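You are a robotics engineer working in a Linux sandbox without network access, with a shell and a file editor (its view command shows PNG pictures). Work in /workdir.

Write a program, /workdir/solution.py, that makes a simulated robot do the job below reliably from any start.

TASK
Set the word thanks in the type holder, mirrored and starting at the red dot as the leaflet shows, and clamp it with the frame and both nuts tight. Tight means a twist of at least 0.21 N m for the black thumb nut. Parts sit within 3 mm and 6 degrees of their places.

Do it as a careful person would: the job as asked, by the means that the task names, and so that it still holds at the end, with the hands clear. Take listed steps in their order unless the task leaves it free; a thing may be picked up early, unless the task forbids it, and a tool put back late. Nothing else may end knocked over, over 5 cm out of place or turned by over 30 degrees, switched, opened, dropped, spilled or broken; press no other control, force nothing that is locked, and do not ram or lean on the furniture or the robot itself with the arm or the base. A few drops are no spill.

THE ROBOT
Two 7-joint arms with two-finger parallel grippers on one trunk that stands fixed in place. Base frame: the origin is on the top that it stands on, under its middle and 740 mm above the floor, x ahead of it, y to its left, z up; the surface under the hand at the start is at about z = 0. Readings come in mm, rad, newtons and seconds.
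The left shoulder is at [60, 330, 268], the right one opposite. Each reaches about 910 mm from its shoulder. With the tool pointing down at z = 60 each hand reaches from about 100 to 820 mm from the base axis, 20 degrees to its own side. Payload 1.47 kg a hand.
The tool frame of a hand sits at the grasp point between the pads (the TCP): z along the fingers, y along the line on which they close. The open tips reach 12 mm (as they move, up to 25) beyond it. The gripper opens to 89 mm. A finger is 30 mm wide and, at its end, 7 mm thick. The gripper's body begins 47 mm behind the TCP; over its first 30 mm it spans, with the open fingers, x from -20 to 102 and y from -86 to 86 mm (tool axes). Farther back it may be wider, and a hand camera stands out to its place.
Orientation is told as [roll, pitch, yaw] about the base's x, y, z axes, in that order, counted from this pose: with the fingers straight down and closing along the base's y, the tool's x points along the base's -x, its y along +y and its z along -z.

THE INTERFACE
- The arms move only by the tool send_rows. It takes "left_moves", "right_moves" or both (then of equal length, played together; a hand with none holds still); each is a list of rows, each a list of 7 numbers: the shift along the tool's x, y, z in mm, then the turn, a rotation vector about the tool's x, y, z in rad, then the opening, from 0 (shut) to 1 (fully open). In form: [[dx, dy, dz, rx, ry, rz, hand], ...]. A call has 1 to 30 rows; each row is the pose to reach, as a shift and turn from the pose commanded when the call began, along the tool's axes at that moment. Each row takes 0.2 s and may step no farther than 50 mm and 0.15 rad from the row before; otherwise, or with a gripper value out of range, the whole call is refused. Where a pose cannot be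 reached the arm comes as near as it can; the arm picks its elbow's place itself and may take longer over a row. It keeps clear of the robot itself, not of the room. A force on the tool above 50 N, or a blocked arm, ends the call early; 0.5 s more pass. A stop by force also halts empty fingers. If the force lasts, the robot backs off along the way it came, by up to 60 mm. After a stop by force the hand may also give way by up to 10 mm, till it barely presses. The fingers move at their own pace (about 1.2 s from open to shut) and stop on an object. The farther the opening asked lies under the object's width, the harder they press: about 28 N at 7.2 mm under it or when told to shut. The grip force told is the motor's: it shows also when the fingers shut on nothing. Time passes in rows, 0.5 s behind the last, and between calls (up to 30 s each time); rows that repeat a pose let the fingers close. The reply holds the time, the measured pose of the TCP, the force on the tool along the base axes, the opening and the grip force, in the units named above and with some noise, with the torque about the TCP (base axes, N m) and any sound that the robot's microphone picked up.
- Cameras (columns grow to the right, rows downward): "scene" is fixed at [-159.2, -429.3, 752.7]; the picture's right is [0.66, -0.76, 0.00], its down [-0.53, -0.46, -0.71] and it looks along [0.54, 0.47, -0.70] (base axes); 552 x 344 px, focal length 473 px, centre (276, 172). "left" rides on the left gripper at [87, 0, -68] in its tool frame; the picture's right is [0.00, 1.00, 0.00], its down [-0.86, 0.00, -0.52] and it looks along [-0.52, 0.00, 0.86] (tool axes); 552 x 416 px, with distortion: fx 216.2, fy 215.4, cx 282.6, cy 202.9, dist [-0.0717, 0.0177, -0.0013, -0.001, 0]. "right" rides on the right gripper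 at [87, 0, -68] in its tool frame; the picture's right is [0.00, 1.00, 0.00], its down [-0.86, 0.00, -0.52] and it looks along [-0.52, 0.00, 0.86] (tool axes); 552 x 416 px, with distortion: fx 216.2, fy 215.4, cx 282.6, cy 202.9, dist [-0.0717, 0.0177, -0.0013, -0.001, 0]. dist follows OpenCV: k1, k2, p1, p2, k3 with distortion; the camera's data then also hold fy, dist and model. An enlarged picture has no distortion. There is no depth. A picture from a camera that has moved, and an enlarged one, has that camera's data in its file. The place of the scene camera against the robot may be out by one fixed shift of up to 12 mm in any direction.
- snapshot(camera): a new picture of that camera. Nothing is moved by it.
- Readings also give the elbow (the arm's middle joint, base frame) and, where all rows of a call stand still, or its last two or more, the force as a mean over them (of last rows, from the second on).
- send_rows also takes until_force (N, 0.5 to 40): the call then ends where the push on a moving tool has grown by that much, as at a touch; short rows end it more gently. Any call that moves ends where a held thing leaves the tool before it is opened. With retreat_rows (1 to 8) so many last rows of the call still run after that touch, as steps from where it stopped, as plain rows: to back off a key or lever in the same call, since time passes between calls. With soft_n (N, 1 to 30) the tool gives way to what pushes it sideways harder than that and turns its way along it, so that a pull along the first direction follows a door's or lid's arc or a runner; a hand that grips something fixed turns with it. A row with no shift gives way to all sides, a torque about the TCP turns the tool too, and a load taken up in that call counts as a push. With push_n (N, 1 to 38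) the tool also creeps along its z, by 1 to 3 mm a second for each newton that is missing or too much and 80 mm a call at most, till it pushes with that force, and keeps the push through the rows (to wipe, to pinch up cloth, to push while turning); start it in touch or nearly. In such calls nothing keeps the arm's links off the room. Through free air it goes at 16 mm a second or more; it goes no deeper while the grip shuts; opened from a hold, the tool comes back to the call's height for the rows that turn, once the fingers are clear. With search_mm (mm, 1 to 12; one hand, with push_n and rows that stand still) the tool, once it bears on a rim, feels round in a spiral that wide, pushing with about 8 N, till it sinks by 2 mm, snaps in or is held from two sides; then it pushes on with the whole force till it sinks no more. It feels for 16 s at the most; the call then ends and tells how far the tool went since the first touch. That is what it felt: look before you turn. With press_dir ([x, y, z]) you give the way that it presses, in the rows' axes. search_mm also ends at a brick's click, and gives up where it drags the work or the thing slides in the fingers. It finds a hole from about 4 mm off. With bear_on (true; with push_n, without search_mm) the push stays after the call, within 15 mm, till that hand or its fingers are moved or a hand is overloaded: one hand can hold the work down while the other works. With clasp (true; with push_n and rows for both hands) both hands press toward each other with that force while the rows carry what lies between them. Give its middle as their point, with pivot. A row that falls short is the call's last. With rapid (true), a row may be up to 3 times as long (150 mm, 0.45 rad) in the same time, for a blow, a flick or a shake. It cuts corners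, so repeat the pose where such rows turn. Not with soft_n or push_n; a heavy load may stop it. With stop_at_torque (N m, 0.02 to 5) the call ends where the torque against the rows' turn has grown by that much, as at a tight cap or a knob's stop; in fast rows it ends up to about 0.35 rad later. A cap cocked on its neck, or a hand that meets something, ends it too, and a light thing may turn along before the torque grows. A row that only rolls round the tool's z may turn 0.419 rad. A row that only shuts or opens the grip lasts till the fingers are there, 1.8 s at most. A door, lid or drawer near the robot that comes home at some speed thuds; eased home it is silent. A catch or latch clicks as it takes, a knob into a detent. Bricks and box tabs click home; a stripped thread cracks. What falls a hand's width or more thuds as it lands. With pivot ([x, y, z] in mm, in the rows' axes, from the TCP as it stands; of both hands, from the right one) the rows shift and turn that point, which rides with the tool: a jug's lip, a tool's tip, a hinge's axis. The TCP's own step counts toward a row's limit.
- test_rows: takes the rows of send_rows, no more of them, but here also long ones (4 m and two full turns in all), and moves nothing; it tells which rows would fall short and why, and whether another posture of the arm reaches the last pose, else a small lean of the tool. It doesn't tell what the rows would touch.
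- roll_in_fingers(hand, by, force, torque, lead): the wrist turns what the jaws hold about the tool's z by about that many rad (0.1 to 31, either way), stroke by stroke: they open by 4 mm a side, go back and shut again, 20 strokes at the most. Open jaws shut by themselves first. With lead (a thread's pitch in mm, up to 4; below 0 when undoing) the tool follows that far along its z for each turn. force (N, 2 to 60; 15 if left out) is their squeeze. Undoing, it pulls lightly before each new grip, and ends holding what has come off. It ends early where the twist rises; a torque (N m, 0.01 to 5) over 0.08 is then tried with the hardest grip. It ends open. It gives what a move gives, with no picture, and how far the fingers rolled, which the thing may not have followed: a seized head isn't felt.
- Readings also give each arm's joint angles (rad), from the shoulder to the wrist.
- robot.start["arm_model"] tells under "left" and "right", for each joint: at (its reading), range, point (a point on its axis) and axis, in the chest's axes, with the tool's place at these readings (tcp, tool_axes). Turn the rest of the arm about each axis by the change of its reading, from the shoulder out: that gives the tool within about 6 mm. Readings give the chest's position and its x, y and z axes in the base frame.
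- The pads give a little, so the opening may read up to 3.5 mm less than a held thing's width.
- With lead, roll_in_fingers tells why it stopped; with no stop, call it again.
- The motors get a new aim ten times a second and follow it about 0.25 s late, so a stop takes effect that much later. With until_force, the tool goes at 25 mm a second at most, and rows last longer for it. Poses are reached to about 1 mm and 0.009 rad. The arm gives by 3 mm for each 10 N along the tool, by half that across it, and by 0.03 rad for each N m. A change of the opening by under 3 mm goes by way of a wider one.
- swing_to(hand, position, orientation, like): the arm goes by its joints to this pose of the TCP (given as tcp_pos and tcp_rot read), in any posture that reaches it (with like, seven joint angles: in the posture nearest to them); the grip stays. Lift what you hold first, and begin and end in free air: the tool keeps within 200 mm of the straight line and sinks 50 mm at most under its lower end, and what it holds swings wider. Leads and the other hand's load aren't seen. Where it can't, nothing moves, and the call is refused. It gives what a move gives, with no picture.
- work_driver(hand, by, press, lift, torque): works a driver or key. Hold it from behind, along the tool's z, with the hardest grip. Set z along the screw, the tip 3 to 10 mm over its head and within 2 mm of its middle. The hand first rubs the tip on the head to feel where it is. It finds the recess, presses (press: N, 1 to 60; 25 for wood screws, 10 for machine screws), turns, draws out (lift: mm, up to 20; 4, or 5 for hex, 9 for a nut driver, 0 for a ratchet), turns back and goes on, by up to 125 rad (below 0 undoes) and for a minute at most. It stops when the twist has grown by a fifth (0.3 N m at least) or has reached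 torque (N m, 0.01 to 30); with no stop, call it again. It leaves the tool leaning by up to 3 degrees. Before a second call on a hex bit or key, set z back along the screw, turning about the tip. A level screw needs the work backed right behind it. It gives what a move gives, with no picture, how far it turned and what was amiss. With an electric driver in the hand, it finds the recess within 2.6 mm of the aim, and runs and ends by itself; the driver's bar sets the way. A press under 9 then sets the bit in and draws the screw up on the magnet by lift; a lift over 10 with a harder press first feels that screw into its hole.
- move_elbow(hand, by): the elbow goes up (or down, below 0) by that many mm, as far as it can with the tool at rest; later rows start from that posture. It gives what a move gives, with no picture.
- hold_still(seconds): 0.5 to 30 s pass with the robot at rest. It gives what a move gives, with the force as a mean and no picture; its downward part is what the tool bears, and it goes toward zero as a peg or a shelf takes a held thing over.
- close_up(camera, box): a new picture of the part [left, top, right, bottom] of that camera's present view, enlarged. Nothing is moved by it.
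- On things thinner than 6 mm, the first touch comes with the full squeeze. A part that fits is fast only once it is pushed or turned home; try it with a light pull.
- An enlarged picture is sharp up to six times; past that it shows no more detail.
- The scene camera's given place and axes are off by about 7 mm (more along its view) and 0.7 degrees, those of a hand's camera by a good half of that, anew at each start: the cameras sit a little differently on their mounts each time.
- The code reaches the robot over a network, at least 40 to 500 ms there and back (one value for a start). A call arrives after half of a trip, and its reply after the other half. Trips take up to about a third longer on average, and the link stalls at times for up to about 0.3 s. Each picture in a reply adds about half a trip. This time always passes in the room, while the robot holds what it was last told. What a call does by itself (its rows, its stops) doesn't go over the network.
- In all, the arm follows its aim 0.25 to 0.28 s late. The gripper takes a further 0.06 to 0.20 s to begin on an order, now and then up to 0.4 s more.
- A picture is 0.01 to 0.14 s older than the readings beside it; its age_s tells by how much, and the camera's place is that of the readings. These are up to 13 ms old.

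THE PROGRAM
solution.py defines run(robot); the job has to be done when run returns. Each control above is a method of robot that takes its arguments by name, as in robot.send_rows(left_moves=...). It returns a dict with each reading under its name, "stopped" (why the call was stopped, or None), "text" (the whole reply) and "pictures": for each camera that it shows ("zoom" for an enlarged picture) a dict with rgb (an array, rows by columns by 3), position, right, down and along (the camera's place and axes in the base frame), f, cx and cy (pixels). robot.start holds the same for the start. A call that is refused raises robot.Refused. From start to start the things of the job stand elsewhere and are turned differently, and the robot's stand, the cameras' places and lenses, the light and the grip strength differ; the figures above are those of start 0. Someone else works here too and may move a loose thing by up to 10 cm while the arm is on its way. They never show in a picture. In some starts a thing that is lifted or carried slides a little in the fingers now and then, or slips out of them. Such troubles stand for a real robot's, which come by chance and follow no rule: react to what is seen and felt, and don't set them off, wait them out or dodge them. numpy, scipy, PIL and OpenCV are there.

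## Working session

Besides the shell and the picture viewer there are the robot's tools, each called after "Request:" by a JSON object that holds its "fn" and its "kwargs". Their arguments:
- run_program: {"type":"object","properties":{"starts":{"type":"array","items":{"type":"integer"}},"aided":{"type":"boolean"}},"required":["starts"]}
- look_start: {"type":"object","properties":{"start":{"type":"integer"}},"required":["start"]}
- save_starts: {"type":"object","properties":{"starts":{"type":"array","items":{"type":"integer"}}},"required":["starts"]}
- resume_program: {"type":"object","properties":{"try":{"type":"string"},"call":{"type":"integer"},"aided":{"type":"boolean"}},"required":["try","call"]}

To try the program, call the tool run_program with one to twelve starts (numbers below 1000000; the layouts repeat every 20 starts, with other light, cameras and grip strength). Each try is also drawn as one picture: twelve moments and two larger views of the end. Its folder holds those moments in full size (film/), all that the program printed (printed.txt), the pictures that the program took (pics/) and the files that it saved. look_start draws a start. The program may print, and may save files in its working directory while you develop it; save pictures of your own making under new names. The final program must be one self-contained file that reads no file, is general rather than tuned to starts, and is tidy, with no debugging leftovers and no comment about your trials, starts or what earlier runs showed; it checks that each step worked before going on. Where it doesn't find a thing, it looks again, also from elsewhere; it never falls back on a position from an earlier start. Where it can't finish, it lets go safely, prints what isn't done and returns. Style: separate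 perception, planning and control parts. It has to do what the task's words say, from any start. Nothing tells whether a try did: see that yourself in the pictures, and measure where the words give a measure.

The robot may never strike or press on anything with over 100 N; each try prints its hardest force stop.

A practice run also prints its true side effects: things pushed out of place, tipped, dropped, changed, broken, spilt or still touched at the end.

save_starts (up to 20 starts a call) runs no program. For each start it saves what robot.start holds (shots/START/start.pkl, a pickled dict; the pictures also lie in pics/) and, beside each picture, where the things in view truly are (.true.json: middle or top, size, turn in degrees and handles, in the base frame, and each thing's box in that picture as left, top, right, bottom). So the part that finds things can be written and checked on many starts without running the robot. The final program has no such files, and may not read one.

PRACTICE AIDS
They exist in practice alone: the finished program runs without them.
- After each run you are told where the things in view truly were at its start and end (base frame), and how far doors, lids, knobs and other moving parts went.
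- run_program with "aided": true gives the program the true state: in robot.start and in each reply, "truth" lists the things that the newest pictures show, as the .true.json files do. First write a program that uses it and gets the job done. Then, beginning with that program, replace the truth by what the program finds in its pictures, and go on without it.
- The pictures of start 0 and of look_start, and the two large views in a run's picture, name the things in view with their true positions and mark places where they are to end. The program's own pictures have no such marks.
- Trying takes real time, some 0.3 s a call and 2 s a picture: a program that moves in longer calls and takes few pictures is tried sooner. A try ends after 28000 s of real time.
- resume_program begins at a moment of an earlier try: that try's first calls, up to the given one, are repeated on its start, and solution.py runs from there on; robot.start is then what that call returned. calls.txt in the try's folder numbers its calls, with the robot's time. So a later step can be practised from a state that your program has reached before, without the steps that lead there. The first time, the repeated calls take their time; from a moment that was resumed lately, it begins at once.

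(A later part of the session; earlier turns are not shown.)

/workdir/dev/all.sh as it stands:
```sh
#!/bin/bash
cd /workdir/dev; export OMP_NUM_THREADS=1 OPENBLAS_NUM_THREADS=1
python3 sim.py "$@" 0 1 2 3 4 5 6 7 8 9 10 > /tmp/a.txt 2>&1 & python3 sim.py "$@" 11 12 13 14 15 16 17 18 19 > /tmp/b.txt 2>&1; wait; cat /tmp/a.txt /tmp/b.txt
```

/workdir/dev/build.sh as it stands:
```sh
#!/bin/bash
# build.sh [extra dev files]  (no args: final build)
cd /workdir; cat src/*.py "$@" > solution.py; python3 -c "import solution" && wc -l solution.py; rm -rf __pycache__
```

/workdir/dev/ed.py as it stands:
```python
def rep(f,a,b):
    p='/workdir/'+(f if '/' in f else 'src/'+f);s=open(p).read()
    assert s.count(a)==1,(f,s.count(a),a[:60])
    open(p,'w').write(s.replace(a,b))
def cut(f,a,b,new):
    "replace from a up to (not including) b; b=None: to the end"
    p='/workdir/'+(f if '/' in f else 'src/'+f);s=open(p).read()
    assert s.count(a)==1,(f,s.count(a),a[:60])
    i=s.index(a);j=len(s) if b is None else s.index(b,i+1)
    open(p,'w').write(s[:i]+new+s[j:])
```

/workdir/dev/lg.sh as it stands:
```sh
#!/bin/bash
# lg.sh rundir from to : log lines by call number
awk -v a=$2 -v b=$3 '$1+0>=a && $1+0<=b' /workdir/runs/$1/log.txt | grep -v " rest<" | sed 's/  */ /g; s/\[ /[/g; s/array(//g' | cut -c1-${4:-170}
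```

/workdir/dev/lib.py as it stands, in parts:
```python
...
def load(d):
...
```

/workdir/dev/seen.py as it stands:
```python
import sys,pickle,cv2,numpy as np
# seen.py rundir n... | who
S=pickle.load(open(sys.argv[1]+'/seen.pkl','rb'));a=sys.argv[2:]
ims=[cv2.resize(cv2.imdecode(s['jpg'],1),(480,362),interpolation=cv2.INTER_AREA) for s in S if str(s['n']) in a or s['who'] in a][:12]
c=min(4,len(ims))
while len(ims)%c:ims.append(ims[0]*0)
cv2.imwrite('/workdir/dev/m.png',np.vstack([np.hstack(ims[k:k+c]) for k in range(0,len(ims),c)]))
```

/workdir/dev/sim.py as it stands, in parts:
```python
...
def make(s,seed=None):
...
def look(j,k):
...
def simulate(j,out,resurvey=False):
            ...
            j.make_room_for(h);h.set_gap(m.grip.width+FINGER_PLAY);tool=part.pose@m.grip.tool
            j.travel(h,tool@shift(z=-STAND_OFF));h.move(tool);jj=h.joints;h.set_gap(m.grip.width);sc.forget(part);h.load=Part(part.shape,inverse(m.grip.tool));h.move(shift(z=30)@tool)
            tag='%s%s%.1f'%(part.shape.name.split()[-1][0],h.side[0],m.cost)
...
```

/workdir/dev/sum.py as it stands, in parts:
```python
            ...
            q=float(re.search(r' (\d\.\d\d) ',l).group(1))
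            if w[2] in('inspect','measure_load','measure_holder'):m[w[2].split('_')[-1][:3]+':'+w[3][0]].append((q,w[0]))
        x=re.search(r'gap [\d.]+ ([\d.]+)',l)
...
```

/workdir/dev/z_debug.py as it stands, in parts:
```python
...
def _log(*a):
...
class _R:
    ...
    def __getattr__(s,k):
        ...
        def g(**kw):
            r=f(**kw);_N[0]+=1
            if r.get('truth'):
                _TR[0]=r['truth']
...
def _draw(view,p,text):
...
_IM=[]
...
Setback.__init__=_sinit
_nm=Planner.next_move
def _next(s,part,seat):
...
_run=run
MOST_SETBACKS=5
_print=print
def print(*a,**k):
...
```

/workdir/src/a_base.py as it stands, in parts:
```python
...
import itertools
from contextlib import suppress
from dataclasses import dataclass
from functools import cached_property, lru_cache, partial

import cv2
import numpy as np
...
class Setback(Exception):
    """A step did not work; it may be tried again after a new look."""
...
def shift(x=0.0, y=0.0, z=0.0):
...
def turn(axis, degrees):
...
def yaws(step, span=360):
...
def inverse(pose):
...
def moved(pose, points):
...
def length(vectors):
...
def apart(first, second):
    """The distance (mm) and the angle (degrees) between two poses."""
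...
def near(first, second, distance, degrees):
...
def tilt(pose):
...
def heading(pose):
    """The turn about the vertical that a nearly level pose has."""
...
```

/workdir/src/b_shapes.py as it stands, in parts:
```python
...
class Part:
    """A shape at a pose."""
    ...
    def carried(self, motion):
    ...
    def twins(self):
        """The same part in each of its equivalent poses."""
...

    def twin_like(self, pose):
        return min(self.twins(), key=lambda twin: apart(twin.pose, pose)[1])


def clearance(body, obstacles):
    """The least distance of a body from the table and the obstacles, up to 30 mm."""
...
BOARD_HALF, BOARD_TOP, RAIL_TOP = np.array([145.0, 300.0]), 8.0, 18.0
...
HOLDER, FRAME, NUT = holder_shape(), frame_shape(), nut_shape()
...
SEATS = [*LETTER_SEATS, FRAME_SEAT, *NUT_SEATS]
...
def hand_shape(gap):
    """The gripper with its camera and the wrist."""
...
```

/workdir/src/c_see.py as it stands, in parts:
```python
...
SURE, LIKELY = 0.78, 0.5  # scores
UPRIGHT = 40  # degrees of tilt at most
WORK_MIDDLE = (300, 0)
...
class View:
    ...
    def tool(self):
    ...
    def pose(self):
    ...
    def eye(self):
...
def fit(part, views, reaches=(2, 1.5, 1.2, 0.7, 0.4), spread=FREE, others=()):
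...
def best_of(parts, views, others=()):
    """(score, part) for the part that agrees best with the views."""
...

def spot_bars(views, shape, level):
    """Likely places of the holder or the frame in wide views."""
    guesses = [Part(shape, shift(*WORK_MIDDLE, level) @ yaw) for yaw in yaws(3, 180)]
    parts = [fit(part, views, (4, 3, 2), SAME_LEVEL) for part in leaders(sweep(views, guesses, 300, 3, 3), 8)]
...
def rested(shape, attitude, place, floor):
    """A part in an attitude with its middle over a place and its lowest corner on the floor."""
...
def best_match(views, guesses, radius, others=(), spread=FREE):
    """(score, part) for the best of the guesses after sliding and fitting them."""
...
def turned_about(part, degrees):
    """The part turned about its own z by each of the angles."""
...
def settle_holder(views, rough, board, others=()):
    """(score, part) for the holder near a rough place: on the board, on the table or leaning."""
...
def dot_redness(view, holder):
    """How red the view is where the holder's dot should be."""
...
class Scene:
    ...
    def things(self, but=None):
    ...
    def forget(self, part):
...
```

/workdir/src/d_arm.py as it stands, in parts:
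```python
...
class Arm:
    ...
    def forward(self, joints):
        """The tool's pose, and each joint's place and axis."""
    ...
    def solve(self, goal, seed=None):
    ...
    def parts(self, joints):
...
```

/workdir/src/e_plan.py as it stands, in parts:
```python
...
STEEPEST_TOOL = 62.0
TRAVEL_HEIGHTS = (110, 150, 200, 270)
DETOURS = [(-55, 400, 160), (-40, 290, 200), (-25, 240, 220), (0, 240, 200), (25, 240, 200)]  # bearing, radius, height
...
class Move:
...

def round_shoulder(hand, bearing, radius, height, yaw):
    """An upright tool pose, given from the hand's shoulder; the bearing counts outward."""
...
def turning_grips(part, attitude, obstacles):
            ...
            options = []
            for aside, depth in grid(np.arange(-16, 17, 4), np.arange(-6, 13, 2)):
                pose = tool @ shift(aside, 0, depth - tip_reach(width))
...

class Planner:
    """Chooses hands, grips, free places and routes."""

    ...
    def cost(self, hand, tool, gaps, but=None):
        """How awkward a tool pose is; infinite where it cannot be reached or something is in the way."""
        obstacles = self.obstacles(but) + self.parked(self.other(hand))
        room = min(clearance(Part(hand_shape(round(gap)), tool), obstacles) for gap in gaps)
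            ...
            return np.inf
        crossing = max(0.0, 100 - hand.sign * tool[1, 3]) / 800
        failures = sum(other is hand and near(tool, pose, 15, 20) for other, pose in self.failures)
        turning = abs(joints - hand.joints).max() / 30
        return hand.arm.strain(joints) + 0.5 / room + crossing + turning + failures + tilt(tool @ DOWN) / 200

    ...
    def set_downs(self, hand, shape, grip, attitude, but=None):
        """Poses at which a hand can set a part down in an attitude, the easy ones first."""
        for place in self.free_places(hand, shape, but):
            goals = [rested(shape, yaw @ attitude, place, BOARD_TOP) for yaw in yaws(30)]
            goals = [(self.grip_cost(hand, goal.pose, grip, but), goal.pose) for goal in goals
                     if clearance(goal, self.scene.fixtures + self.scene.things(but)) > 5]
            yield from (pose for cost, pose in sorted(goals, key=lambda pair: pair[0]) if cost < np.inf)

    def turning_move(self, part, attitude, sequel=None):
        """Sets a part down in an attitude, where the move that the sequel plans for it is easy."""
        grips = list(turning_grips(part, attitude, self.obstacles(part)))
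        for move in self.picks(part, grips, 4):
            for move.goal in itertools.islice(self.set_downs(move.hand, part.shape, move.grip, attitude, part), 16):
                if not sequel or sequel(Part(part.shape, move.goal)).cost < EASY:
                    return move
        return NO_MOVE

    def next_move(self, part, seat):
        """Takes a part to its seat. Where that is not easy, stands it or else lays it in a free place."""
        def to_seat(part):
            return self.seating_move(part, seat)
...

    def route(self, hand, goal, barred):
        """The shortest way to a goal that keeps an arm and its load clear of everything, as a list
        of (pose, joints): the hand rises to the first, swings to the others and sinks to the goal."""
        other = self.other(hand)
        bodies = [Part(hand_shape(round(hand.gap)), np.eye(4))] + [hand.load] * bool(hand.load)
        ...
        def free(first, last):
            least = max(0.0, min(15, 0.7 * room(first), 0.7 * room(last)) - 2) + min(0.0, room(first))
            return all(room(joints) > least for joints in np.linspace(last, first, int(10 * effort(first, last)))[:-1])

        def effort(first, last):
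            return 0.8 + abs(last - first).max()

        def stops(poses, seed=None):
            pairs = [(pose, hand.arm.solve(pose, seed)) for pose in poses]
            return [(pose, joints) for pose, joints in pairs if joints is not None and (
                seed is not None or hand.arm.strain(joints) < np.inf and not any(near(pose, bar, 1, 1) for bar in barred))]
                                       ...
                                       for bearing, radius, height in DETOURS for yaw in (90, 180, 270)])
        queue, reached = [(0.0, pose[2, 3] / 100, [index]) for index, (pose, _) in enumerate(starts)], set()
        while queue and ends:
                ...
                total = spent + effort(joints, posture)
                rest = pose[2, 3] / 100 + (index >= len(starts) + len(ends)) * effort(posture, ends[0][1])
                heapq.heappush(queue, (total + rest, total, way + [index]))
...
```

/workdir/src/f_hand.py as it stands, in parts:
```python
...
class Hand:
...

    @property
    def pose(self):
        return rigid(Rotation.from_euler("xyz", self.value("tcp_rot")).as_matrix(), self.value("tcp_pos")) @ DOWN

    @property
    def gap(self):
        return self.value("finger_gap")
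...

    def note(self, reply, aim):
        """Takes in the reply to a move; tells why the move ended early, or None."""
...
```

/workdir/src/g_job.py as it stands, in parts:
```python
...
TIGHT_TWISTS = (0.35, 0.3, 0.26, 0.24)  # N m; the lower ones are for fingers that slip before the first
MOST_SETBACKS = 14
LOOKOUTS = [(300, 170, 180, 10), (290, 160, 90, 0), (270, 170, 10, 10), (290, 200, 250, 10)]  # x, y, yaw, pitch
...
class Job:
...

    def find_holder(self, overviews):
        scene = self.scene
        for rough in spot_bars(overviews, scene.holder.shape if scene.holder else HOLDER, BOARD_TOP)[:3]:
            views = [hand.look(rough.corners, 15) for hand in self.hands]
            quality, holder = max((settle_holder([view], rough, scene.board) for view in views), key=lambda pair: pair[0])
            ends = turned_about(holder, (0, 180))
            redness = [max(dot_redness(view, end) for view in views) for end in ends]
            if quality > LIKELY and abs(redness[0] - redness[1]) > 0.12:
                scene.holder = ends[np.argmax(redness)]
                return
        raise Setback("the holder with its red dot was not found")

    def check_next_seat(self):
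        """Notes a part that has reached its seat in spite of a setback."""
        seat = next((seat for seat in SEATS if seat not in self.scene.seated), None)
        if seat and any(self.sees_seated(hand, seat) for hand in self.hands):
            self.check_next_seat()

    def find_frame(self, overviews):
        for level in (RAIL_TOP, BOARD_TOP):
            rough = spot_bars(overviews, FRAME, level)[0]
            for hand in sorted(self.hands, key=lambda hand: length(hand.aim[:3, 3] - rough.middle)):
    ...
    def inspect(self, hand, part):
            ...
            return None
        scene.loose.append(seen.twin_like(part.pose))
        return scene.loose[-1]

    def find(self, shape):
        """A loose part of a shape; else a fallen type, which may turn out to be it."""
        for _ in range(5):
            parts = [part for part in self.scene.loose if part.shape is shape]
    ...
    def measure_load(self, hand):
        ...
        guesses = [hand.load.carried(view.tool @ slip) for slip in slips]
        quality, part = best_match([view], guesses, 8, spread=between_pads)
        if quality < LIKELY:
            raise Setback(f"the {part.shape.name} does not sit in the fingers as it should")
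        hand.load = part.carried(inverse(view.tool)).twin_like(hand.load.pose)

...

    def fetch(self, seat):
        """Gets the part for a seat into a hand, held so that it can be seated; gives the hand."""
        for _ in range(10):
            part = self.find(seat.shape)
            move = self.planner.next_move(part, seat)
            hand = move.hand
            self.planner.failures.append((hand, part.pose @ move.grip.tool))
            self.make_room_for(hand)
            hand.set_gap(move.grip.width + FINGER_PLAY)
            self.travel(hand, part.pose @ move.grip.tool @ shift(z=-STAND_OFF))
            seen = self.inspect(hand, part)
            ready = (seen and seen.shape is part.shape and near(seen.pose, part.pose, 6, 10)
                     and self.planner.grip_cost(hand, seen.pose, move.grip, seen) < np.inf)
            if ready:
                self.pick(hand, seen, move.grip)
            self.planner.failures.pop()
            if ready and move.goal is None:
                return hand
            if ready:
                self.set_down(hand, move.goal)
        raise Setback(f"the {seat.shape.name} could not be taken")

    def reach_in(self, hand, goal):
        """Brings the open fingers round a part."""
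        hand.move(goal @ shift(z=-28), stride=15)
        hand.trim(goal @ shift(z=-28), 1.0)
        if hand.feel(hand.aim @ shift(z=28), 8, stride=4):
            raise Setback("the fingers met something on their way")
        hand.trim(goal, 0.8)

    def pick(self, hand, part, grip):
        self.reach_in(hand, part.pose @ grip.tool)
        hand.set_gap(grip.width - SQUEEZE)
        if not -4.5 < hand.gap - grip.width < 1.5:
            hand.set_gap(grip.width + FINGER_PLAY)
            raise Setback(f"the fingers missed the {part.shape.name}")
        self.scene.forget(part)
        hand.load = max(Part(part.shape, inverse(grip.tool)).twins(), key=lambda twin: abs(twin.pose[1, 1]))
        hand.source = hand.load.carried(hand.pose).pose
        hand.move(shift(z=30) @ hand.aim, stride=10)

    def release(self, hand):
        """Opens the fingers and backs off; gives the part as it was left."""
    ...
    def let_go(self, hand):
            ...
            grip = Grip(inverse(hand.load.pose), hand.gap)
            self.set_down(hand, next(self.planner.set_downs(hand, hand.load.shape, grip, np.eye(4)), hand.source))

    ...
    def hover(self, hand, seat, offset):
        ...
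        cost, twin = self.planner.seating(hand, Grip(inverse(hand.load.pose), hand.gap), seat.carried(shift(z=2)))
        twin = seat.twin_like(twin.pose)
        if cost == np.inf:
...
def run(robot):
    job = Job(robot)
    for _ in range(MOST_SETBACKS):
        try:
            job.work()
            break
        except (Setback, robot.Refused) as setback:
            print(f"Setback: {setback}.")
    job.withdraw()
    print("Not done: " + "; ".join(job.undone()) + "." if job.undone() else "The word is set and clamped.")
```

```bash
cd /workdir; python3 dev/seen.py runs/020_start7 355 388 403 266; dev/lg.sh 020_start7 397 409 150
```

```text
397 631 set_gap<pick l [338.5 217.3 40.2] F [0.3 -0.2 0.1] Tz 0.0 gap 22.2 28.2 
398 633 move<pick l [337.6 216.9 69.1] F [0.3 -0.1 -1.5] Tz 0.0 gap 22.2 27.6 
399 634 move<travel l [339.4 216.7 119.5] F [0.4 -0.7 -0.7] Tz -0.04 gap 22.2 28.2 
400 640 travel<set_down l [408.1 229. 119.6] F [0. 0.3 -1.1] Tz 0.01 gap 22.2 27.9 [0. 2.8 0.9] 
401 642 move<travel l [409.1 229.9 93.1] F [0.2 0.2 -0.3] Tz 0.03 gap 22.2 27.7 
403 SEE measure_load letter S 0.72 [10.2 2.9 35.5 -0. 30.5 0. ] tilt 30.5 cpu 0.1 ('err', [-2.8, 10.2, 3.5]))
404 645 move<set_down l [413.3 216.5 68.1] F [-0.1 0.5 -1.5] Tz 0.05 gap 22.2 27.8 
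405 647 feel<set_down l [413.1 215.1 50.9] F [-1.2 0.3 0.5] Tz -0.03 gap 22.2 27.8 stopped in row 6 (left hand): touch
406 TRUTH letter s type [420. 203. 25.] yaw -60.0 tilt 0
406 649 set_gap<release l [413.1 215. 50.9] F [0. 0.1 -0.4] Tz 0.0 gap 34.3 0.1 
407 650 move<release l [397.2 248. 110.9] F [-0.5 0.6 0.3] Tz 0.0 gap 34.3 0.1 
409 SEE inspect letter S 0.89 [421.2 202.3 7.8 0. 0. 120.4] tilt 0.0 cpu 0.1 ('err', [1.2, -0.7, -0.2]))
409 PLAN letter S [421.2 202.3 24.8] left cost 0.37 w 22.0 weak 0.00 tooltilt 0 None cpu 0.6
```

View /workdir/dev/m.png

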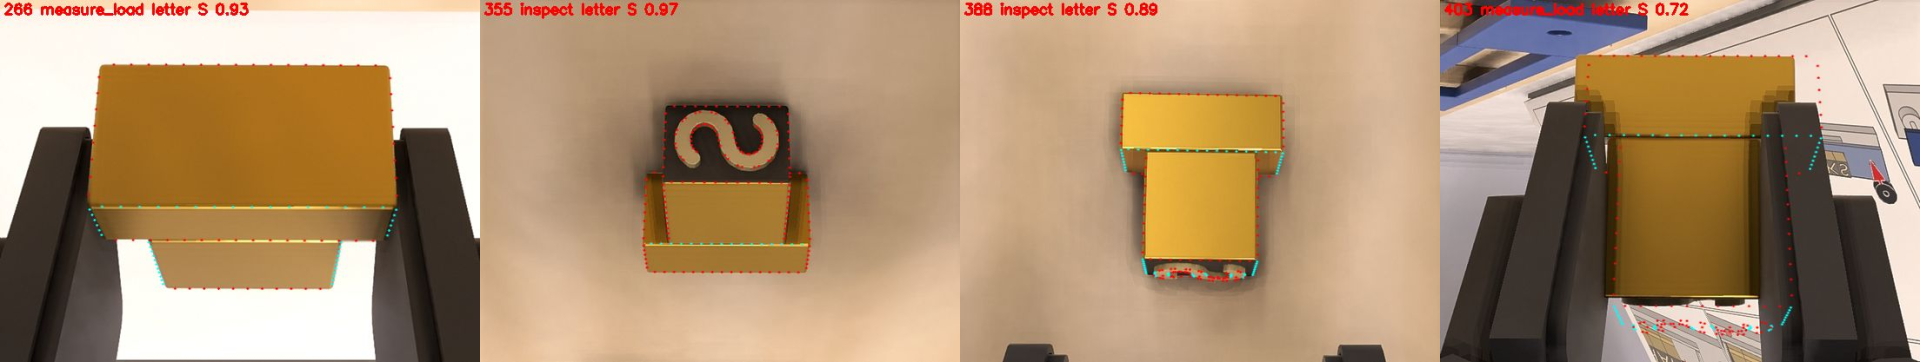

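```bash
cd /workdir; python3 dev/seen.py runs/020_start12 208 229; cp dev/m.png /tmp/a.png; python3 dev/seen.py runs/020_start18 46 48 50; python3 - <<'E'
import cv2,numpy as np
a=cv2.imread('/tmp/a.png');b=cv2.imread('/workdir/dev/m.png');cv2.imwrite('/workdir/dev/m.png',np.vstack([a,b[:362]]))
E
dev/lg.sh 020_start18 44 50 150; for s in 7 9; do grep -E "SEE (measure_holder|<genexpr>) holder" runs/020_start$s/log.txt | awk '{printf "%s:%s ",$1,$5}'; echo; done
```

```text
46 SEE <genexpr> holder 0.79 [1.3 -4.4 -0. -0. 0. -0.1] tilt 0.0 cpu 0.1 ('err', [-0.2, 1.6, -0.5]))
46 SEE <genexpr> holder 0.91 [-4.1 -4.5 -0. -0. 0. -0.2] tilt 0.0 cpu 0.1 ('err', [-0.2, -3.8, -0.5]))
48 SEE <genexpr> holder 0.48 [2.1 -15.8 -0. -0. 0. 6.6] tilt 0.0 cpu 0.1 ('err', [11.3, 1.9, -0.5]))
48 SEE <genexpr> holder 0.43 [-10.7 -7.4 -0. -0. 0. 6.2] tilt 0.0 cpu 0.1 ('err', [2.3, -10.5, -0.5]))
50 SEE <genexpr> holder 0.36 [20.5 -131.3 -0. -0. 0. 2.8] tilt 0.0 cpu 0.1
50 SEE <genexpr> holder 0.44 [16. -131. -0. -0. 0. 3.] tilt 0.0 cpu 0.1
50 SETBACK the holder with its red dot was not found
26:0.86 26:0.72 62:0.80 92:0.83 122:0.84 152:0.84 182:0.82 230:0.47 230:0.63 243:0.65 243:0.62 304:0.69 304:0.70 341:0.67 341:0.60 376:0.48 376:0.62 430:0.84 462:0.79 495:0.87 507:0.75 578:0.75 599:0.60 615:0.73 690:0.79 
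26:0.75 26:0.75 57:0.70 89:0.71 129:0.78 157:0.78 185:0.80 221:0.78 250:0.88 261:0.90 272:0.88 287:0.89 316:0.84 328:0.78 483:0.76 505:0.79 515:0.76 586:0.72 Traceback (most recent call last):
  File "<stdin>", line 2, in <module>
    return _nx.concatenate(arrs, 0, dtype=dtype, casting=casting)
           ~~~~~~~~~~~~~~~^^^^^^^^^^^^^^^^^^^^^^^^^^^^^^^^^^^^^^^
ValueError: all the input array dimensions except for the concatenation axis must match exactly, but along dimension 1, the array at index 0 has size 960 and the array at index 1 has size 1440
```

View /workdir/dev/m.png

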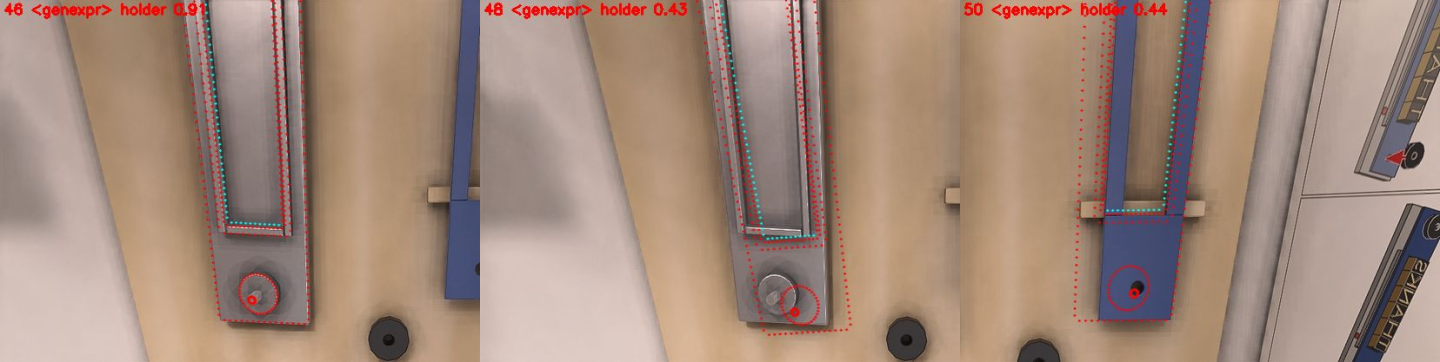

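```bash
cd /workdir; dev/lg.sh 020_start2 221 230 170; python3 - <<'E'
import sys;sys.path.insert(0,'dev')
from ed import *
# planner
cut('e_plan.py','    def turning_move','    def next_move','''    def turning_move(self, part, attitude, sequel=None):
        """Sets a part down in an attitude, if possible so that the move which the sequel plans is easy."""
        best = NO_MOVE
        for move in self.picks(part, list(turning_grips(part, attitude, self.obstacles(part))), 3):
            for goal in itertools.islice(self.set_downs(move.hand, part.shape, move.grip, attitude, part), 14):
                excess = np.clip(sequel(Part(part.shape, goal)).cost - EASY, 0, 3) if sequel else 0
                best = min(best, Move(move.cost + excess, move.hand, move.grip, goal))
                if not excess:
                    return best
        return best

''')
rep('e_plan.py','np.arange(-6, 13, 2))','np.arange(-6, 13))')
cut('e_plan.py','        def stops(poses','        queue, reached','''        def stops(poses):
            pairs = [(pose, hand.arm.solve(pose)) for pose in poses if not any(near(pose, bar, 1, 1) for bar in barred)]
            return [pair for pair in pairs if pair[1] is not None and hand.arm.strain(pair[1]) < np.inf]

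        def raised(pose, joints):
            poses = [shift(z=rise) @ pose for rise in {max(0.0, z - pose[2, 3]) for z in TRAVEL_HEIGHTS}]
            pairs = [(pose, hand.arm.solve(pose, joints)) for pose in poses]
            return [pair for pair in pairs if pair[1] is not None and free(joints, pair[1])]

        starts = raised(hand.aim, hand.joints)
        ends = stops(pose for end in stops([goal]) for pose, _ in raised(*end))
        nodes = starts + ends + stops(round_shoulder(hand, *detour, yaw) for detour in DETOURS for yaw in (90, 180, 270))
''')
rep('e_plan.py','TRAVEL_HEIGHTS = (110, 150, 200, 270)','TRAVEL_HEIGHTS = (0, 110, 150, 200, 270)')
rep('e_plan.py','(0.0, pose[2, 3] / 100, [index])','(0.0, abs(pose[2, 3] - 110) / 100, [index])')
rep('e_plan.py','rest = pose[2, 3] / 100 +','rest = abs(pose[2, 3] - 110) / 100 +')
rep('e_plan.py','''            least = max(0.0, min(15, 0.7 * room(first), 0.7 * room(last)) - 2) + min(0.0, room(first))
            return all(room(joints) > least for''','''            least = min(room(first) - 2, max(0.0, 0.6 * min(20, room(first), room(last))))
            return all(room(joints) > least for''')
rep('e_plan.py','''    def route(self''','''    def lift(self, hand):
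        """The pose to which a hand lifts what it has taken: straight up, or back where that is roomier."""
        bodies = (Part(hand_shape(round(hand.gap)), np.eye(4)), hand.load)
        return max((shift(z=30) @ hand.aim, shift(z=5) @ hand.aim @ shift(z=-50)),
                   key=lambda tool: min(10, *(clearance(body.carried(tool), self.obstacles()) for body in bodies)))

    def route(self''')
rep('g_job.py','hand.move(shift(z=30) @ hand.aim, stride=10)','hand.move(self.planner.lift(hand), stride=10)')
rep('dev/sim.py','h.move(shift(z=30)@tool)','h.move(pl.lift(h))')
rep('dev/sim.py','''            j.travel(h,tool@shift(z=-STAND_OFF));h.move(tool)''','''            try:j.travel(h,tool@shift(z=-STAND_OFF))
            except Setback:pl.failures.append((h,tool));out.append('noway');continue
            h.move(tool)''')
rep('dev/sim.py','for _ in range(5):','for _ in range(9):')
# holder
cut('g_job.py','    def find_holder','    def check_next_seat','''    def find_holder(self, overviews):
        """Finds the holder. Its ends are told apart by the red dot or, once known, by its last pose."""
        scene, known = self.scene, self.scene.holder
        for hand in self.hands if known else ():
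            with suppress(Setback):
                return self.measure_holder(hand)
        first_yaw = heading(known.pose) @ turn("z", -90) if known else np.eye(4)
        for rough in spot_bars(overviews, known.shape if known else HOLDER, shift(z=BOARD_TOP) @ first_yaw)[:3]:
            views = [hand.look(rough.corners, 15) for hand in self.hands]
            quality, holder = max((settle_holder([view], rough, scene.board) for view in views), key=itemgetter(0))
            ends = turned_about(holder, (0, 180))
            redness = [max(dot_redness(view, end) for view in views) for end in ends]
            if quality > LIKELY and (known or abs(redness[0] - redness[1]) > 0.12):
                scene.holder = holder if known else ends[np.argmax(redness)]
                return None
        raise Setback("the holder with its red dot was not found")

''')
rep('g_job.py','spot_bars(overviews, FRAME, level)[0]','spot_bars(overviews, FRAME, shift(z=level))[0]')
rep('c_see.py','''def spot_bars(views, shape, level):
    """Likely places of the holder or the frame in wide views."""
    guesses = [Part(shape, shift(*WORK_MIDDLE, level) @ yaw) for yaw in yaws(3, 180)]''','''def spot_bars(views, shape, first):
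    """Likely places of the holder or the frame in wide views, level with a first pose and within half a turn of it."""
    guesses = [Part(shape, shift(*WORK_MIDDLE) @ first @ yaw) for yaw in yaws(3, 180)]''')
rep('a_base.py','import cv2\n','import cv2\n')
rep('a_base.py','lru_cache, partial\n','lru_cache, partial\nfrom operator import itemgetter\n')
# load
rep('g_job.py','''        quality, part = best_match([view], guesses, 8, spread=between_pads)
        if quality < LIKELY:
            raise Setback(f"the {part.shape.name} does not sit in the fingers as it should")
''','''        found = [best_of([fit(hand.load.carried(view.tool), [view], spread=between_pads)], [view]),
                 best_match([view], guesses, 8, spread=between_pads)]
        quality, part = max(found, key=lambda pair: pair[0] - abs(moved(inverse(view.tool), pair[1].middle)[1]) / 10)
        if quality < LIKELY:
            raise Setback(f"the {part.shape.name} does not sit in the fingers as it should")
''')
# fetch
cut('g_job.py','    def fetch','    def release','''    def fetch(self, seat):
        """Gets the part for a seat into a hand, held so that it can be seated; gives the hand."""
        for _ in range(10):
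            part = self.find(seat.shape)
            move = self.planner.next_move(part, seat)
            hand = move.hand
            self.planner.failures.append((hand, part.pose @ move.grip.tool))
            self.make_room_for(hand)
            hand.set_gap(move.grip.width + FINGER_PLAY)
            self.travel(hand, part.pose @ move.grip.tool @ shift(z=-STAND_OFF))
            seen = self.inspect(hand, part)
            ready = (seen and abs(seen.shape.corners - part.shape.corners).max() < 1 and near(seen.pose, part.pose, 6, 10)
                     and (seen.shape is part.shape or move.goal is not None)
                     and self.planner.grip_cost(hand, seen.pose, move.grip, seen) < np.inf)
            if ready:
                self.pick(hand, seen, move.grip)
            self.planner.failures.pop()
            if ready and move.goal is None:
                return hand
            if ready:
                self.set_down(hand, move.goal)
        raise Setback(f"the {seat.shape.name} could not be taken")

    def reach_in(self, hand, goal, part=None):
        """Brings the open fingers round a part, after a last look whether it is still there."""
        hand.move(goal @ shift(z=-28), stride=15)
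        hand.trim(goal @ shift(z=-28), 1.0)
        if part and not self.sees(hand, part):
            raise Setback(f"the {part.shape.name} is no longer where it was")
        if hand.feel(hand.aim @ shift(z=28), 8, stride=4):
            raise Setback("the fingers met something on their way")
        hand.trim(goal, 0.8)

    def pick(self, hand, part, grip):
        self.reach_in(hand, part.pose @ grip.tool, part)
        hand.set_gap(grip.width - SQUEEZE)
        if not -4.5 < hand.gap - grip.width < 2:
            hand.set_gap(hand.gap + FINGER_PLAY)
            raise Setback(f"the fingers missed the {part.shape.name}")
        self.scene.forget(part)
        hand.load = max(Part(part.shape, inverse(grip.tool)).twins(), key=lambda twin: abs(twin.pose[1, 1]))
        hand.source = hand.load.carried(hand.pose).pose
        hand.move(self.planner.lift(hand), stride=10)

''')
rep('g_job.py','''    def find(self, shape):''','''    def sees(self, hand, part):
        """Whether a loose part is in its place."""
        views, others = [hand.look(part.corners, 10)], self.scene.things(part)
        seen = fit(part, views, others=others)
        return score(seen, views, others) > 0.8 * LIKELY and length(seen.middle - part.middle) < 6

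    def find(self, shape):''')
rep('g_job.py','''        scene.loose.append(seen.twin_like(part.pose))
''','''        twins = turned_about(seen, (0, 180)) if tilt(seen.pose) > UPRIGHT and seen.shape is not NUT else seen.twins()
        scene.loose.append(most_like(part.pose, twins))
''')
cut('b_shapes.py','''
    def twin_like''','def clearance','''

def most_like(pose, parts):
    """The part that is turned the least from a pose."""
    return min(parts, key=lambda part: apart(part.pose, pose)[1])


''')
rep('g_job.py','part.carried(inverse(view.tool)).twin_like(hand.load.pose)','most_like(hand.load.pose, part.carried(inverse(view.tool)).twins())')
rep('g_job.py','seat.twin_like(twin.pose)','most_like(twin.pose, seat.twins())')
cut('g_job.py','    job = Job(robot)\n','    job.withdraw()','''    job = Job(robot)
    setbacks = Counter()  # for each stage of the job
    while job.undone() and setbacks[len(job.undone())] < MOST_SETBACKS:
        try:
            job.work()
        except (Setback, robot.Refused) as setback:
            print(f"Setback: {setback}.")
            setbacks[len(job.undone())] += 1
''')
rep('g_job.py','MOST_SETBACKS = 14','MOST_SETBACKS = 8')
rep('a_base.py','from contextlib','from collections import Counter\nfrom contextlib')
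rep('dev/z_debug.py',"_nm=Planner.next_move","""_sc=score
def score(p,v,o=()):
    q=_sc(p,v,o);who=_sys._getframe(1).f_code.co_name
    if who=='sees':
        _log(_N[0],'  SEE',who,p.shape.name,'%.2f'%q,'moved',p.middle-_sys._getframe(1).f_locals['part'].middle);_IM.append(dict(n=v[0].n,who=who,name=p.shape.name,q=q,pose=p.pose,jpg=cv2.imencode('.jpg',_draw(v[0],p,'%d %s %s %.2f'%(v[0].n,who,p.shape.name,q))[...,::-1],[1,80])[1]))
    return q
_nm=Planner.next_move""")
rep('dev/z_debug.py',"            r=f(**kw);_N[0]+=1\n","""            try:r=f(**kw)
            except s._r.Refused as e:_log(_N[0],'SETBACK refused',k,kw.get('hand'),np.array(kw.get('position',0)),str(e)[:150]);raise
            _N[0]+=1
""")
rep('dev/sum.py',"('inspect','measure_load','measure_holder')","('inspect','measure_load','measure_holder','sees')")
E
grep -n twin_like src/*; dev/all.sh -j 1
```

```text
221 300 feel<reach_in r [455.2 -9. 39.1] F [-0.6 0.4 -0.4] Tz 0.01 gap 53.5 0.1 
223 303 set_gap<pick r [455.1 -9.1 39. ] F [-0.2 -1.2 -0.5] Tz 0.01 gap 43.9 22.0 
224 304 move<pick r [454.9 -8.8 68.5] F [0. 0. -1.1] Tz 0.01 gap 43.9 21.9 
225 306 move<travel r [455. -8.8 120.8] F [0.5 0.2 0.4] Tz -0.01 gap 35.4 1.0 
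226 307 travel<hover r [449. -6.4 120.7] F [-1.9 1.6 0. ] Tz -0.01 gap 31.7 0.0 [0. 2. -0.9] stopped (right hand): the held thing left the tool
226 SETBACK the right hand's move ended early (stopped (right hand): the held thing left the tool; the commanded pose is now the measured one)
229 311 travel<survey r [290.3 -160. 300.2] F [-0.5 0. 0.4] Tz -0.03 gap 31.7 0.1 [0. 2.4 -0.9] 
230 313 set_gap<survey r [290.1 -160.4 300.3] F [0.1 0.1 0.4] Tz -0.03 gap 89.0 0.1 
Still running in the background as job /tmp/bash_jobs.1000/1b201641f1f7 (pid 4611).
```

```bash
sleep 60; cat /tmp/a.txt /tmp/b.txt; ps aux | grep sim.py | head
```

```text
0 Tl0.4 Hl0.8 Ar0.8~4 Nr0.6 Kl0.4 Sr0.9 fl0.7 nr0.3 [r150] nr0.5 [l150] 47s
1 Tl0.4 Hr0.6 Al0.6 Nl1.0 Kl0.6 Sr0.8 fr0.6 nr0.5 [l150] nr0.5 [r150] 45s
2 Tl0.4 Hl0.8 Ar0.8 Nl1.0 Kl0.4 Sl0.5 fr0.7 nr0.3 [r150] nr0.8~5 [l150] 49s
3 Tr0.6~5 Hl0.8~6 Ar0.6~6 Nl1.4*(w32 t21>90 8s) Nr1.7*(w22 t30>0 2s) Nr0.6 Kr1.2~5 Sr0.9~5 fr0.7~6 nl0.9~6 [l150] nr1.6~6 [l150] 122s
4 Tl0.3 Hl0.8 Al0.5 Nl1.0 Kl0.6 Sr0.7 fr0.7 nr0.5 [l150] nr0.3 [r150] 43s
5 Tl0.4 Hr0.9 Al0.8 Nl1.1~4 Kl0.7 Sl0.6 fl1.0 nr0.5 [r150] nl1.2 [l120] 45s
6 Tl0.4~4 noway Hl0.7*(w32 t1>90 4s) Hl1.2*(w22 t37>0 2s) Hl0.7 Ar1.1~4 Nl0.9~4 Kl0.6 Sl0.9~4 fl0.6~4 nr0.7~4 [r150] nr0.4 [r150] 82s
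7 Tl0.4 Hl0.8 Al0.5 Nl1.0 Kl0.4 Sl1.0*(w32 t38>90 3s) Sl1.6*(w22 t45>0 2s) Sl0.4 fr0.6 nr0.4 [r150] nr0.5 [l150] 60s
8 Tr1.0 Hr0.7 Ar1.1 Nl1.3 Kl0.4 Sl1.2 fl0.6 nr0.7 [r150] nr0.8 [l150] 48s
9 Tl0.4 Hr0.6 Al0.7 Nl1.0 Kl0.7 Sl1.1 fr0.7 nr0.6 [r150] nl0.9 [l150] 43s
11 Tl0.4 Hl0.9 Ar0.6 Nl0.9 Kl0.8 Sr0.8 fr0.6 nl1.0 [l150] nr0.4 [l150] 45s
12 Tl0.4 Hr0.6 Al1.3 Nr0.8*(w21 t30>0 4s) Nr0.5 Kl0.5~4 Sr1.0 fr0.8 nr0.6 [r150] nr0.7 [l150] 52s
13 Tl0.8~4 Hr0.7~4 Ar1.0~4 Nr0.7~4 Kl0.3*(w22 t0>0 3s) Kr0.7~5 Sl0.7*(w22 t30>0 3s) Sl0.4 fl0.7~4 nr0.6~4 [r150] nr0.5~4 [l150] 76s
14 Tl0.4 Hl1.0 Ar0.7*(w32 t0>90 3s) Ar1.0*(w22 t30>0 1s) Al0.8~5 Nl1.2 Kl0.6 Sl0.9*(w32 t23>90 4s) Sl1.6*(w22 t45>0 2s) Sl0.6 fr1.0 nr0.5 [r150] nl1.2 [l150] 65s
15 Tl0.4~4 Hr0.4~4 Ar0.9~4 Nr0.9~4 Kl0.4 Sl0.8*(w16 t38>0 3s) Sl0.3 fl0.6~4 nr0.3~4 [r150] nr1.1~5 [l150] 63s
16 Tr0.4 Hr1.0 Ar0.6 Nl1.5~4 Kr0.7 Sl0.5 fr0.5 nr0.3 [r150] nr0.5*(w27 t10>0 5s) nr0.4 [r150] 48s
17 Tl0.3~4 Hl0.7~4 Al0.7~5 Nl1.0~4 Kl1.2~4 Sr0.9~4 fr0.7~4 nl0.8~4 [l150] nl1.0~4 [l150] 68s
18 Tl0.6~6 Hl0.8~6 Ar0.8~6 Nl1.1~7 Kr1.0~5 noway noway noway noway noway noway noway noway noway FAIL endless 146s
19 Tr0.9~5 Hr0.8*(w24 t30>0 3s) FAIL no free way for the right hand 20s
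agent     4642  0.0  0.0   4320  2644 ?        S    19:43   0:00 grep sim.py
```

```bash
cd /workdir/dev; export OMP_NUM_THREADS=1 OPENBLAS_NUM_THREADS=1; cat > t_route.py <<'E'
from sim import *
class Stop(Exception):pass
seed=int(sys.argv[1]) or None
for s in map(int,sys.argv[2:]):
    j=make(s,seed);pl=j.planner
    print(s,[(pl.parking(h)[:3,3],h.arm.solve(pl.parking(h))[[1,3,6]]) for h in j.hands])
    if s==18:
        for seat in SEATS[:5]:j.scene.forget(j.find(seat.shape));j.scene.fill(seat,seat.carried(j.scene.holder.pose))
    ot=j.travel
    def tr(hand,goal):
        try:ot(hand,goal)
        except Setback:
            o=pl.other(hand);obs=pl.obstacles()+o.arm.parts(o.joints);a,b=hand.joints,hand.arm.solve(goal)
            print('  ',hand.side,hand.aim[:3,3],a,'->',goal[:3,3],-goal[:3,2],b,hand.arm.strain(b))
            for q in np.linspace(a,b,11):
                t=hand.arm.forward(q)[0];r=[(round(clearance(Part(hand_shape(round(hand.gap)),t),[x])),x.shape.name) for x in obs];f=[(round(forearm_room(hand.arm,q,[x])),x.shape.name) for x in obs];print('     ',t[:3,3],min(r),min(f))
            raise Stop
    j.travel=tr
    out=[]
    with suppress(Stop,Setback):simulate(j,out)
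    print(out)
E
python3 t_route.py 1 18 > /tmp/c.txt & python3 t_route.py 1 19; wait; cat /tmp/c.txt; tail -1 /tmp/a.txt
```

```text
19 [(array([217.35, 517.7 , 220.  ]), array([-0.83,  2.73,  0.52])), (array([ 272.31, -452.48,  220.  ]), array([-0.83,  2.73, -1.57]))]
   right [129.94 -52.26  85.73] [ 1.14 -0.01  0.    2.5   0.28  1.12  0.51] -> [ 320.69 -176.63   88.93] [-0.   -0.71  0.71] [ 0.09 -0.26  0.    2.88  1.18  0.87  0.7 ] 0.20995453989666155
      [129.94 -52.26  85.72] (15, 'stand') (105, 'stand')
      [144.44 -56.45  85.71] (24, 'stand') (101, 'stand')
      [160.61 -60.78  86.11] (30, 'board') (91, 'stand')
      [178.54 -65.97  86.79] (30, 'board') (68, 'surroundings')
      [198.11 -72.77  87.62] (30, 'board') (54, 'surroundings')
      [219.   -81.86  88.47] (5, 'surroundings') (45, 'surroundings')
      [240.69 -93.82  89.21] (-7, 'surroundings') (39, 'surroundings')
      [ 262.52 -109.12   89.72] (-18, 'surroundings') (37, 'surroundings')
      [ 283.7  -128.01   89.91] (-24, 'surroundings') (39, 'surroundings')
      [ 303.38 -150.56   89.68] (-14, 'surroundings') (43, 'surroundings')
      [ 320.69 -176.64   88.94] (6, 'surroundings') (43, 'stand')
['Tr0.9~5', 'Hr0.7*(w24 t30>0 3s)']
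18 [(array([217.35, 517.7 , 220.  ]), array([-0.83,  2.73,  0.52])), (array([ 247.81, -487.46,  220.  ]), array([-0.83,  2.73,  1.05]))]
   right [ 300. -170.  300.] [ 0.67 -0.79  0.    2.52 -0.11  1.28  0.7 ] -> [158.07 251.8   82.79] [0.66 0.21 0.73] [ 1.18  1.01  0.    1.02  0.56  1.65 -2.38] 0.017933718001640515
      [ 300.   -170.    299.99] (30, 'board') (116, 'surroundings')
      [ 305.37 -127.25  308.71] (30, 'board') (104, 'surroundings')
      [308.97 -80.67 310.71] (30, 'board') (116, 'surroundings')
      [309.4  -31.41 305.5 ] (30, 'board') (135, 'surroundings')
      [305.42  19.12 292.85] (30, 'board') (140, 'surroundings')
      [296.06  69.27 272.81] (30, 'board') (134, 'surroundings')
      [280.65 117.24 245.73] (30, 'board') (141, 'stand')
      [258.88 161.18 212.21] (30, 'board') (113, 'stand')
      [230.83 199.27 173.11] (30, 'board') (89, 'stand')
      [196.91 229.79 129.53] (-6, 'surroundings') (61, 'surroundings')
      [157.91 251.25  82.75] (9, 'surroundings') (29, 'surroundings')
[]
10 Tl0.8~4 Hl0.5~4 Ar1.5~4 Nl0.7 Kl0.5*(w22 t8>0 2s) Kl0.4 Sl0.8*(w22 t45>0 4s) Sl0.5 fl0.5~4 nr0.5~4 [r150] nr0.7~4 [r150] 68s
```

```bash
cd /workdir; python3 - <<'E'
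import sys;sys.path.insert(0,'dev')
from ed import *
cut('e_plan.py','    def route(self',None,'''    def route(self, hand, goal, barred):
        other = self.other(hand)
        return Roadmap(hand, self.obstacles() + other.arm.parts(other.joints), barred).route(goal)
''')
rep('e_plan.py','''class Planner:
''','''class Roadmap:
    """Finds ways that keep an arm and its load clear of everything. A stop is (tool pose, joints)."""

    def __init__(self, hand, obstacles, barred):
        self.hand, self.arm, self.obstacles, self.barred = hand, hand.arm, obstacles, barred

    def room(self, joints):
        tool = self.arm.forward(joints)[0]
        return min(forearm_room(self.arm, joints, self.obstacles),
                   *(clearance(body.carried(tool), self.obstacles) for body in self.hand.bodies))

    def free(self, first, last):
        rooms = self.room(first), self.room(last)
        least = min(rooms[0] - 2, 0.6 * np.clip(min(rooms), 0, 20))
        postures = np.linspace(first, last, int(10 * effort(first, last)))[1:-1]
        return rooms[1] > least and all(self.room(joints) > least for joints in postures)

    def stops(self, poses):
        pairs = [(pose, self.arm.solve(pose)) for pose in poses if not any(near(pose, bar, 1, 1) for bar in self.barred)]
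        return [(pose, joints) for pose, joints in pairs if joints is not None and self.arm.strain(joints) < np.inf]

    def above(self, pose, joints):
        """The stops straight above one that can be reached from it."""
        poses = [shift(z=rise) @ pose for rise in {max(0.0, z - pose[2, 3]) for z in TRAVEL_HEIGHTS}]
        pairs = [(pose, self.arm.solve(pose, joints)) for pose in poses]
        return [(pose, raised) for pose, raised in pairs if raised is not None and self.free(joints, raised)]

    def route(self, goal):
        """The quickest way: the hand rises to the first stop, swings to the others and sinks to the goal."""
        hand = self.hand
        detours = [round_shoulder(hand, *detour, yaw) for detour in DETOURS for yaw in (90, 180, 270)]
        detours += [shift(*step) @ pose for step in SIDESTEPS for pose in (hand.aim, goal)]
        ends = self.stops(pose for end in self.stops([goal]) for pose, _ in self.above(*end))
        targets = ends + [stop for stop in self.stops(detours) if self.room(stop[1]) > 5]
        stops = targets + self.above(hand.aim, hand.joints)
        climbs = [abs(pose[2, 3] - TRAVEL_HEIGHTS[0]) / 100 for pose, _ in stops]
        queue, reached = [(0.0, climbs[index], [index]) for index in range(len(targets), len(stops))], set()
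        while queue and ends:
            _, spent, way = heapq.heappop(queue)
            joints = stops[way[-1]][1]
            if way[-1] in reached or len(way) > 1 and not self.free(stops[way[-2]][1], joints):
                continue
            if way[-1] < len(ends):
                return [stops[index] for index in way]
            reached.add(way[-1])
            for index, (_, posture) in enumerate(targets):
                total = spent + effort(joints, posture)
                rest = climbs[index] if index < len(ends) else effort(posture, ends[0][1])
                heapq.heappush(queue, (total + rest, total, way + [index]))
        raise Setback(f"no free way for the {hand.side} hand")


class Planner:
''')
rep('e_plan.py','''def round_shoulder(''','''def effort(first, last):
    """About how many seconds a swing between two postures takes."""
    return 0.8 + abs(last - first).max()


def round_shoulder(''')
rep('e_plan.py','TRAVEL_HEIGHTS = (0, 110, 150, 200, 270)','TRAVEL_HEIGHTS = (110, 0, 150, 200, 270)  # the usual one first\nSIDESTEPS = [(-70, 0, 30), (50, 0, 30), (-20, -90, 10), (-20, 90, 10)]')
rep('e_plan.py','''        bodies = (Part(hand_shape(round(hand.gap)), np.eye(4)), hand.load)
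''','')
rep('e_plan.py','self.obstacles()) for body in bodies)','self.obstacles()) for body in hand.bodies)')
rep('f_hand.py','''    def note(self''','''    @property
    def bodies(self):
        """The hand and its load, in the tool's frame."""
        return [Part(hand_shape(round(self.gap)), np.eye(4))] + [self.load] * bool(self.load)

    def note(self''')
cut('e_plan.py','''        obstacles = self.obstacles(but) + self.parked''','''        crossing =''','''        bodies = [Part(hand_shape(round(gap)), tool) for gap in gaps]
        room = min(clearance(body, self.obstacles(but)) for body in bodies)
        joints = hand.arm.solve(tool) if room > 0.5 else None
        if joints is None:
            return np.inf
        fixtures = self.scene.fixtures + self.parked(self.other(hand))
        elbow_room = min(forearm_room(hand.arm, joints, fixtures), clearance(bodies[0], fixtures))
        crowding = 0.5 / room + (1 - elbow_room / 30) ** 2 / 2 if elbow_room > 0 else np.inf
''')
rep('e_plan.py','+ 0.5 / room + crossing','+ crowding + crossing')
cut('e_plan.py','''        for place in self.free_places(hand, shape, but):
            goals''','    def turning_move','''        goals = [rested(shape, yaw @ attitude, place, BOARD_TOP)
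                 for place in self.free_places(hand, shape, but) for yaw in yaws(30)]
        goals = [(self.grip_cost(hand, goal.pose, grip, but), goal.pose) for goal in goals
                 if clearance(goal, self.scene.fixtures + self.scene.things(but)) > 5]
        return [pose for cost, pose in sorted(goals, key=itemgetter(0)) if cost < np.inf]

''')
rep('e_plan.py','itertools.islice(self.set_downs(move.hand, part.shape, move.grip, attitude, part), 14)','self.set_downs(move.hand, part.shape, move.grip, attitude, part)[:20]')
rep('g_job.py','next(self.planner.set_downs(hand, hand.load.shape, grip, np.eye(4)), hand.source))','[*self.planner.set_downs(hand, hand.load.shape, grip, np.eye(4)), hand.source][0])')
E
cd dev; export OMP_NUM_THREADS=1 OPENBLAS_NUM_THREADS=1; (python3 sim.py 18 3 12 > /tmp/a.txt 2>&1 & python3 sim.py 19 6 7 14 > /tmp/b.txt 2>&1; wait); cat /tmp/a.txt /tmp/b.txt
```

```text
18 Tl0.6~5 Hl0.8 Ar0.9~6 Nl1.2~6 Kr1.0~6 Sr2.6*(w32 t43>90 11s) Sr0.7*(w32 t0>90 8s) Sl1.3*(w22 t38>0 2s) Sl0.6 fl0.8 nl0.9 [l150] nl1.2 [l150] 119s
3 Tr0.6~6 Hl0.9~6 Ar0.7~6 Nl1.5*(w32 t14>90 15s) Nl1.5*(w22 t30>0 1s) Nl0.9 Kr1.2~6 Sr0.9 fr0.7 nr1.1 [r150] nr1.2*(w27 t38>0 13s) nr0.7 [l150] 125s
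12 Tl0.5 Hr0.6 Al1.6~4 Nr1.1*(w21 t30>0 4s) Nr0.5 Kl0.6 Sr1.1~5 fr0.8 nr0.7 [r150] nr0.9 [l150] 54s
19 Tr1.0~5 Hr1.1*(w24 t30>0 3s) Hr0.7~4 Ar0.9*(w22 t7>0 4s) Ar0.5 Nl1.0*(w21 t4>0 4s) Nr1.0~7 Kl1.0*(w22 t38>0 5s) Kr0.7~7 Sr1.7*(w16 t22>0 4s) Sr0.7 fl1.0~7 nr0.9~5 [r150] nl1.6~7 [l30] 135s
6 Tl0.6~4 Hl1.1*(w32 t7>90 8s) Hl1.6*(w22 t38>0 2s) Hl0.8 Ar1.0~5 Nl0.9~6 Kl0.5 Sl0.9 fl0.7 nr0.9~5 [r150] nr0.6 [r150] 64s
7 Tl0.4 Hl0.8 Al0.5 Nl0.9 Kl0.5 Sl1.4*(w32 t38>90 3s) Sl1.8*(w22 t45>0 2s) Sl0.4 fr0.8~5 nr0.5 [r150] nr0.7 [l150] 52s
14 Tl0.4 Hl1.0 Ar1.0*(w32 t0>90 6s) Ar1.2*(w22 t30>0 1s) Ar0.9 Nl1.2~4 Kl0.6 Sl1.3*(w32 t23>90 5s) Sr1.6*(w22 t37>0 2s) Sr1.3 fr1.0 nr0.6 [r90] nl1.4~4 [l150] 81s
```

```bash
cd /workdir; sed -i 's/^MOST_SETBACKS=5/MOST_SETBACKS=4/' dev/z_debug.py; dev/build.sh dev/z_debug.py; python3 -m pyflakes solution.py 2>/dev/null | head
```

```text
1871 solution.py
```

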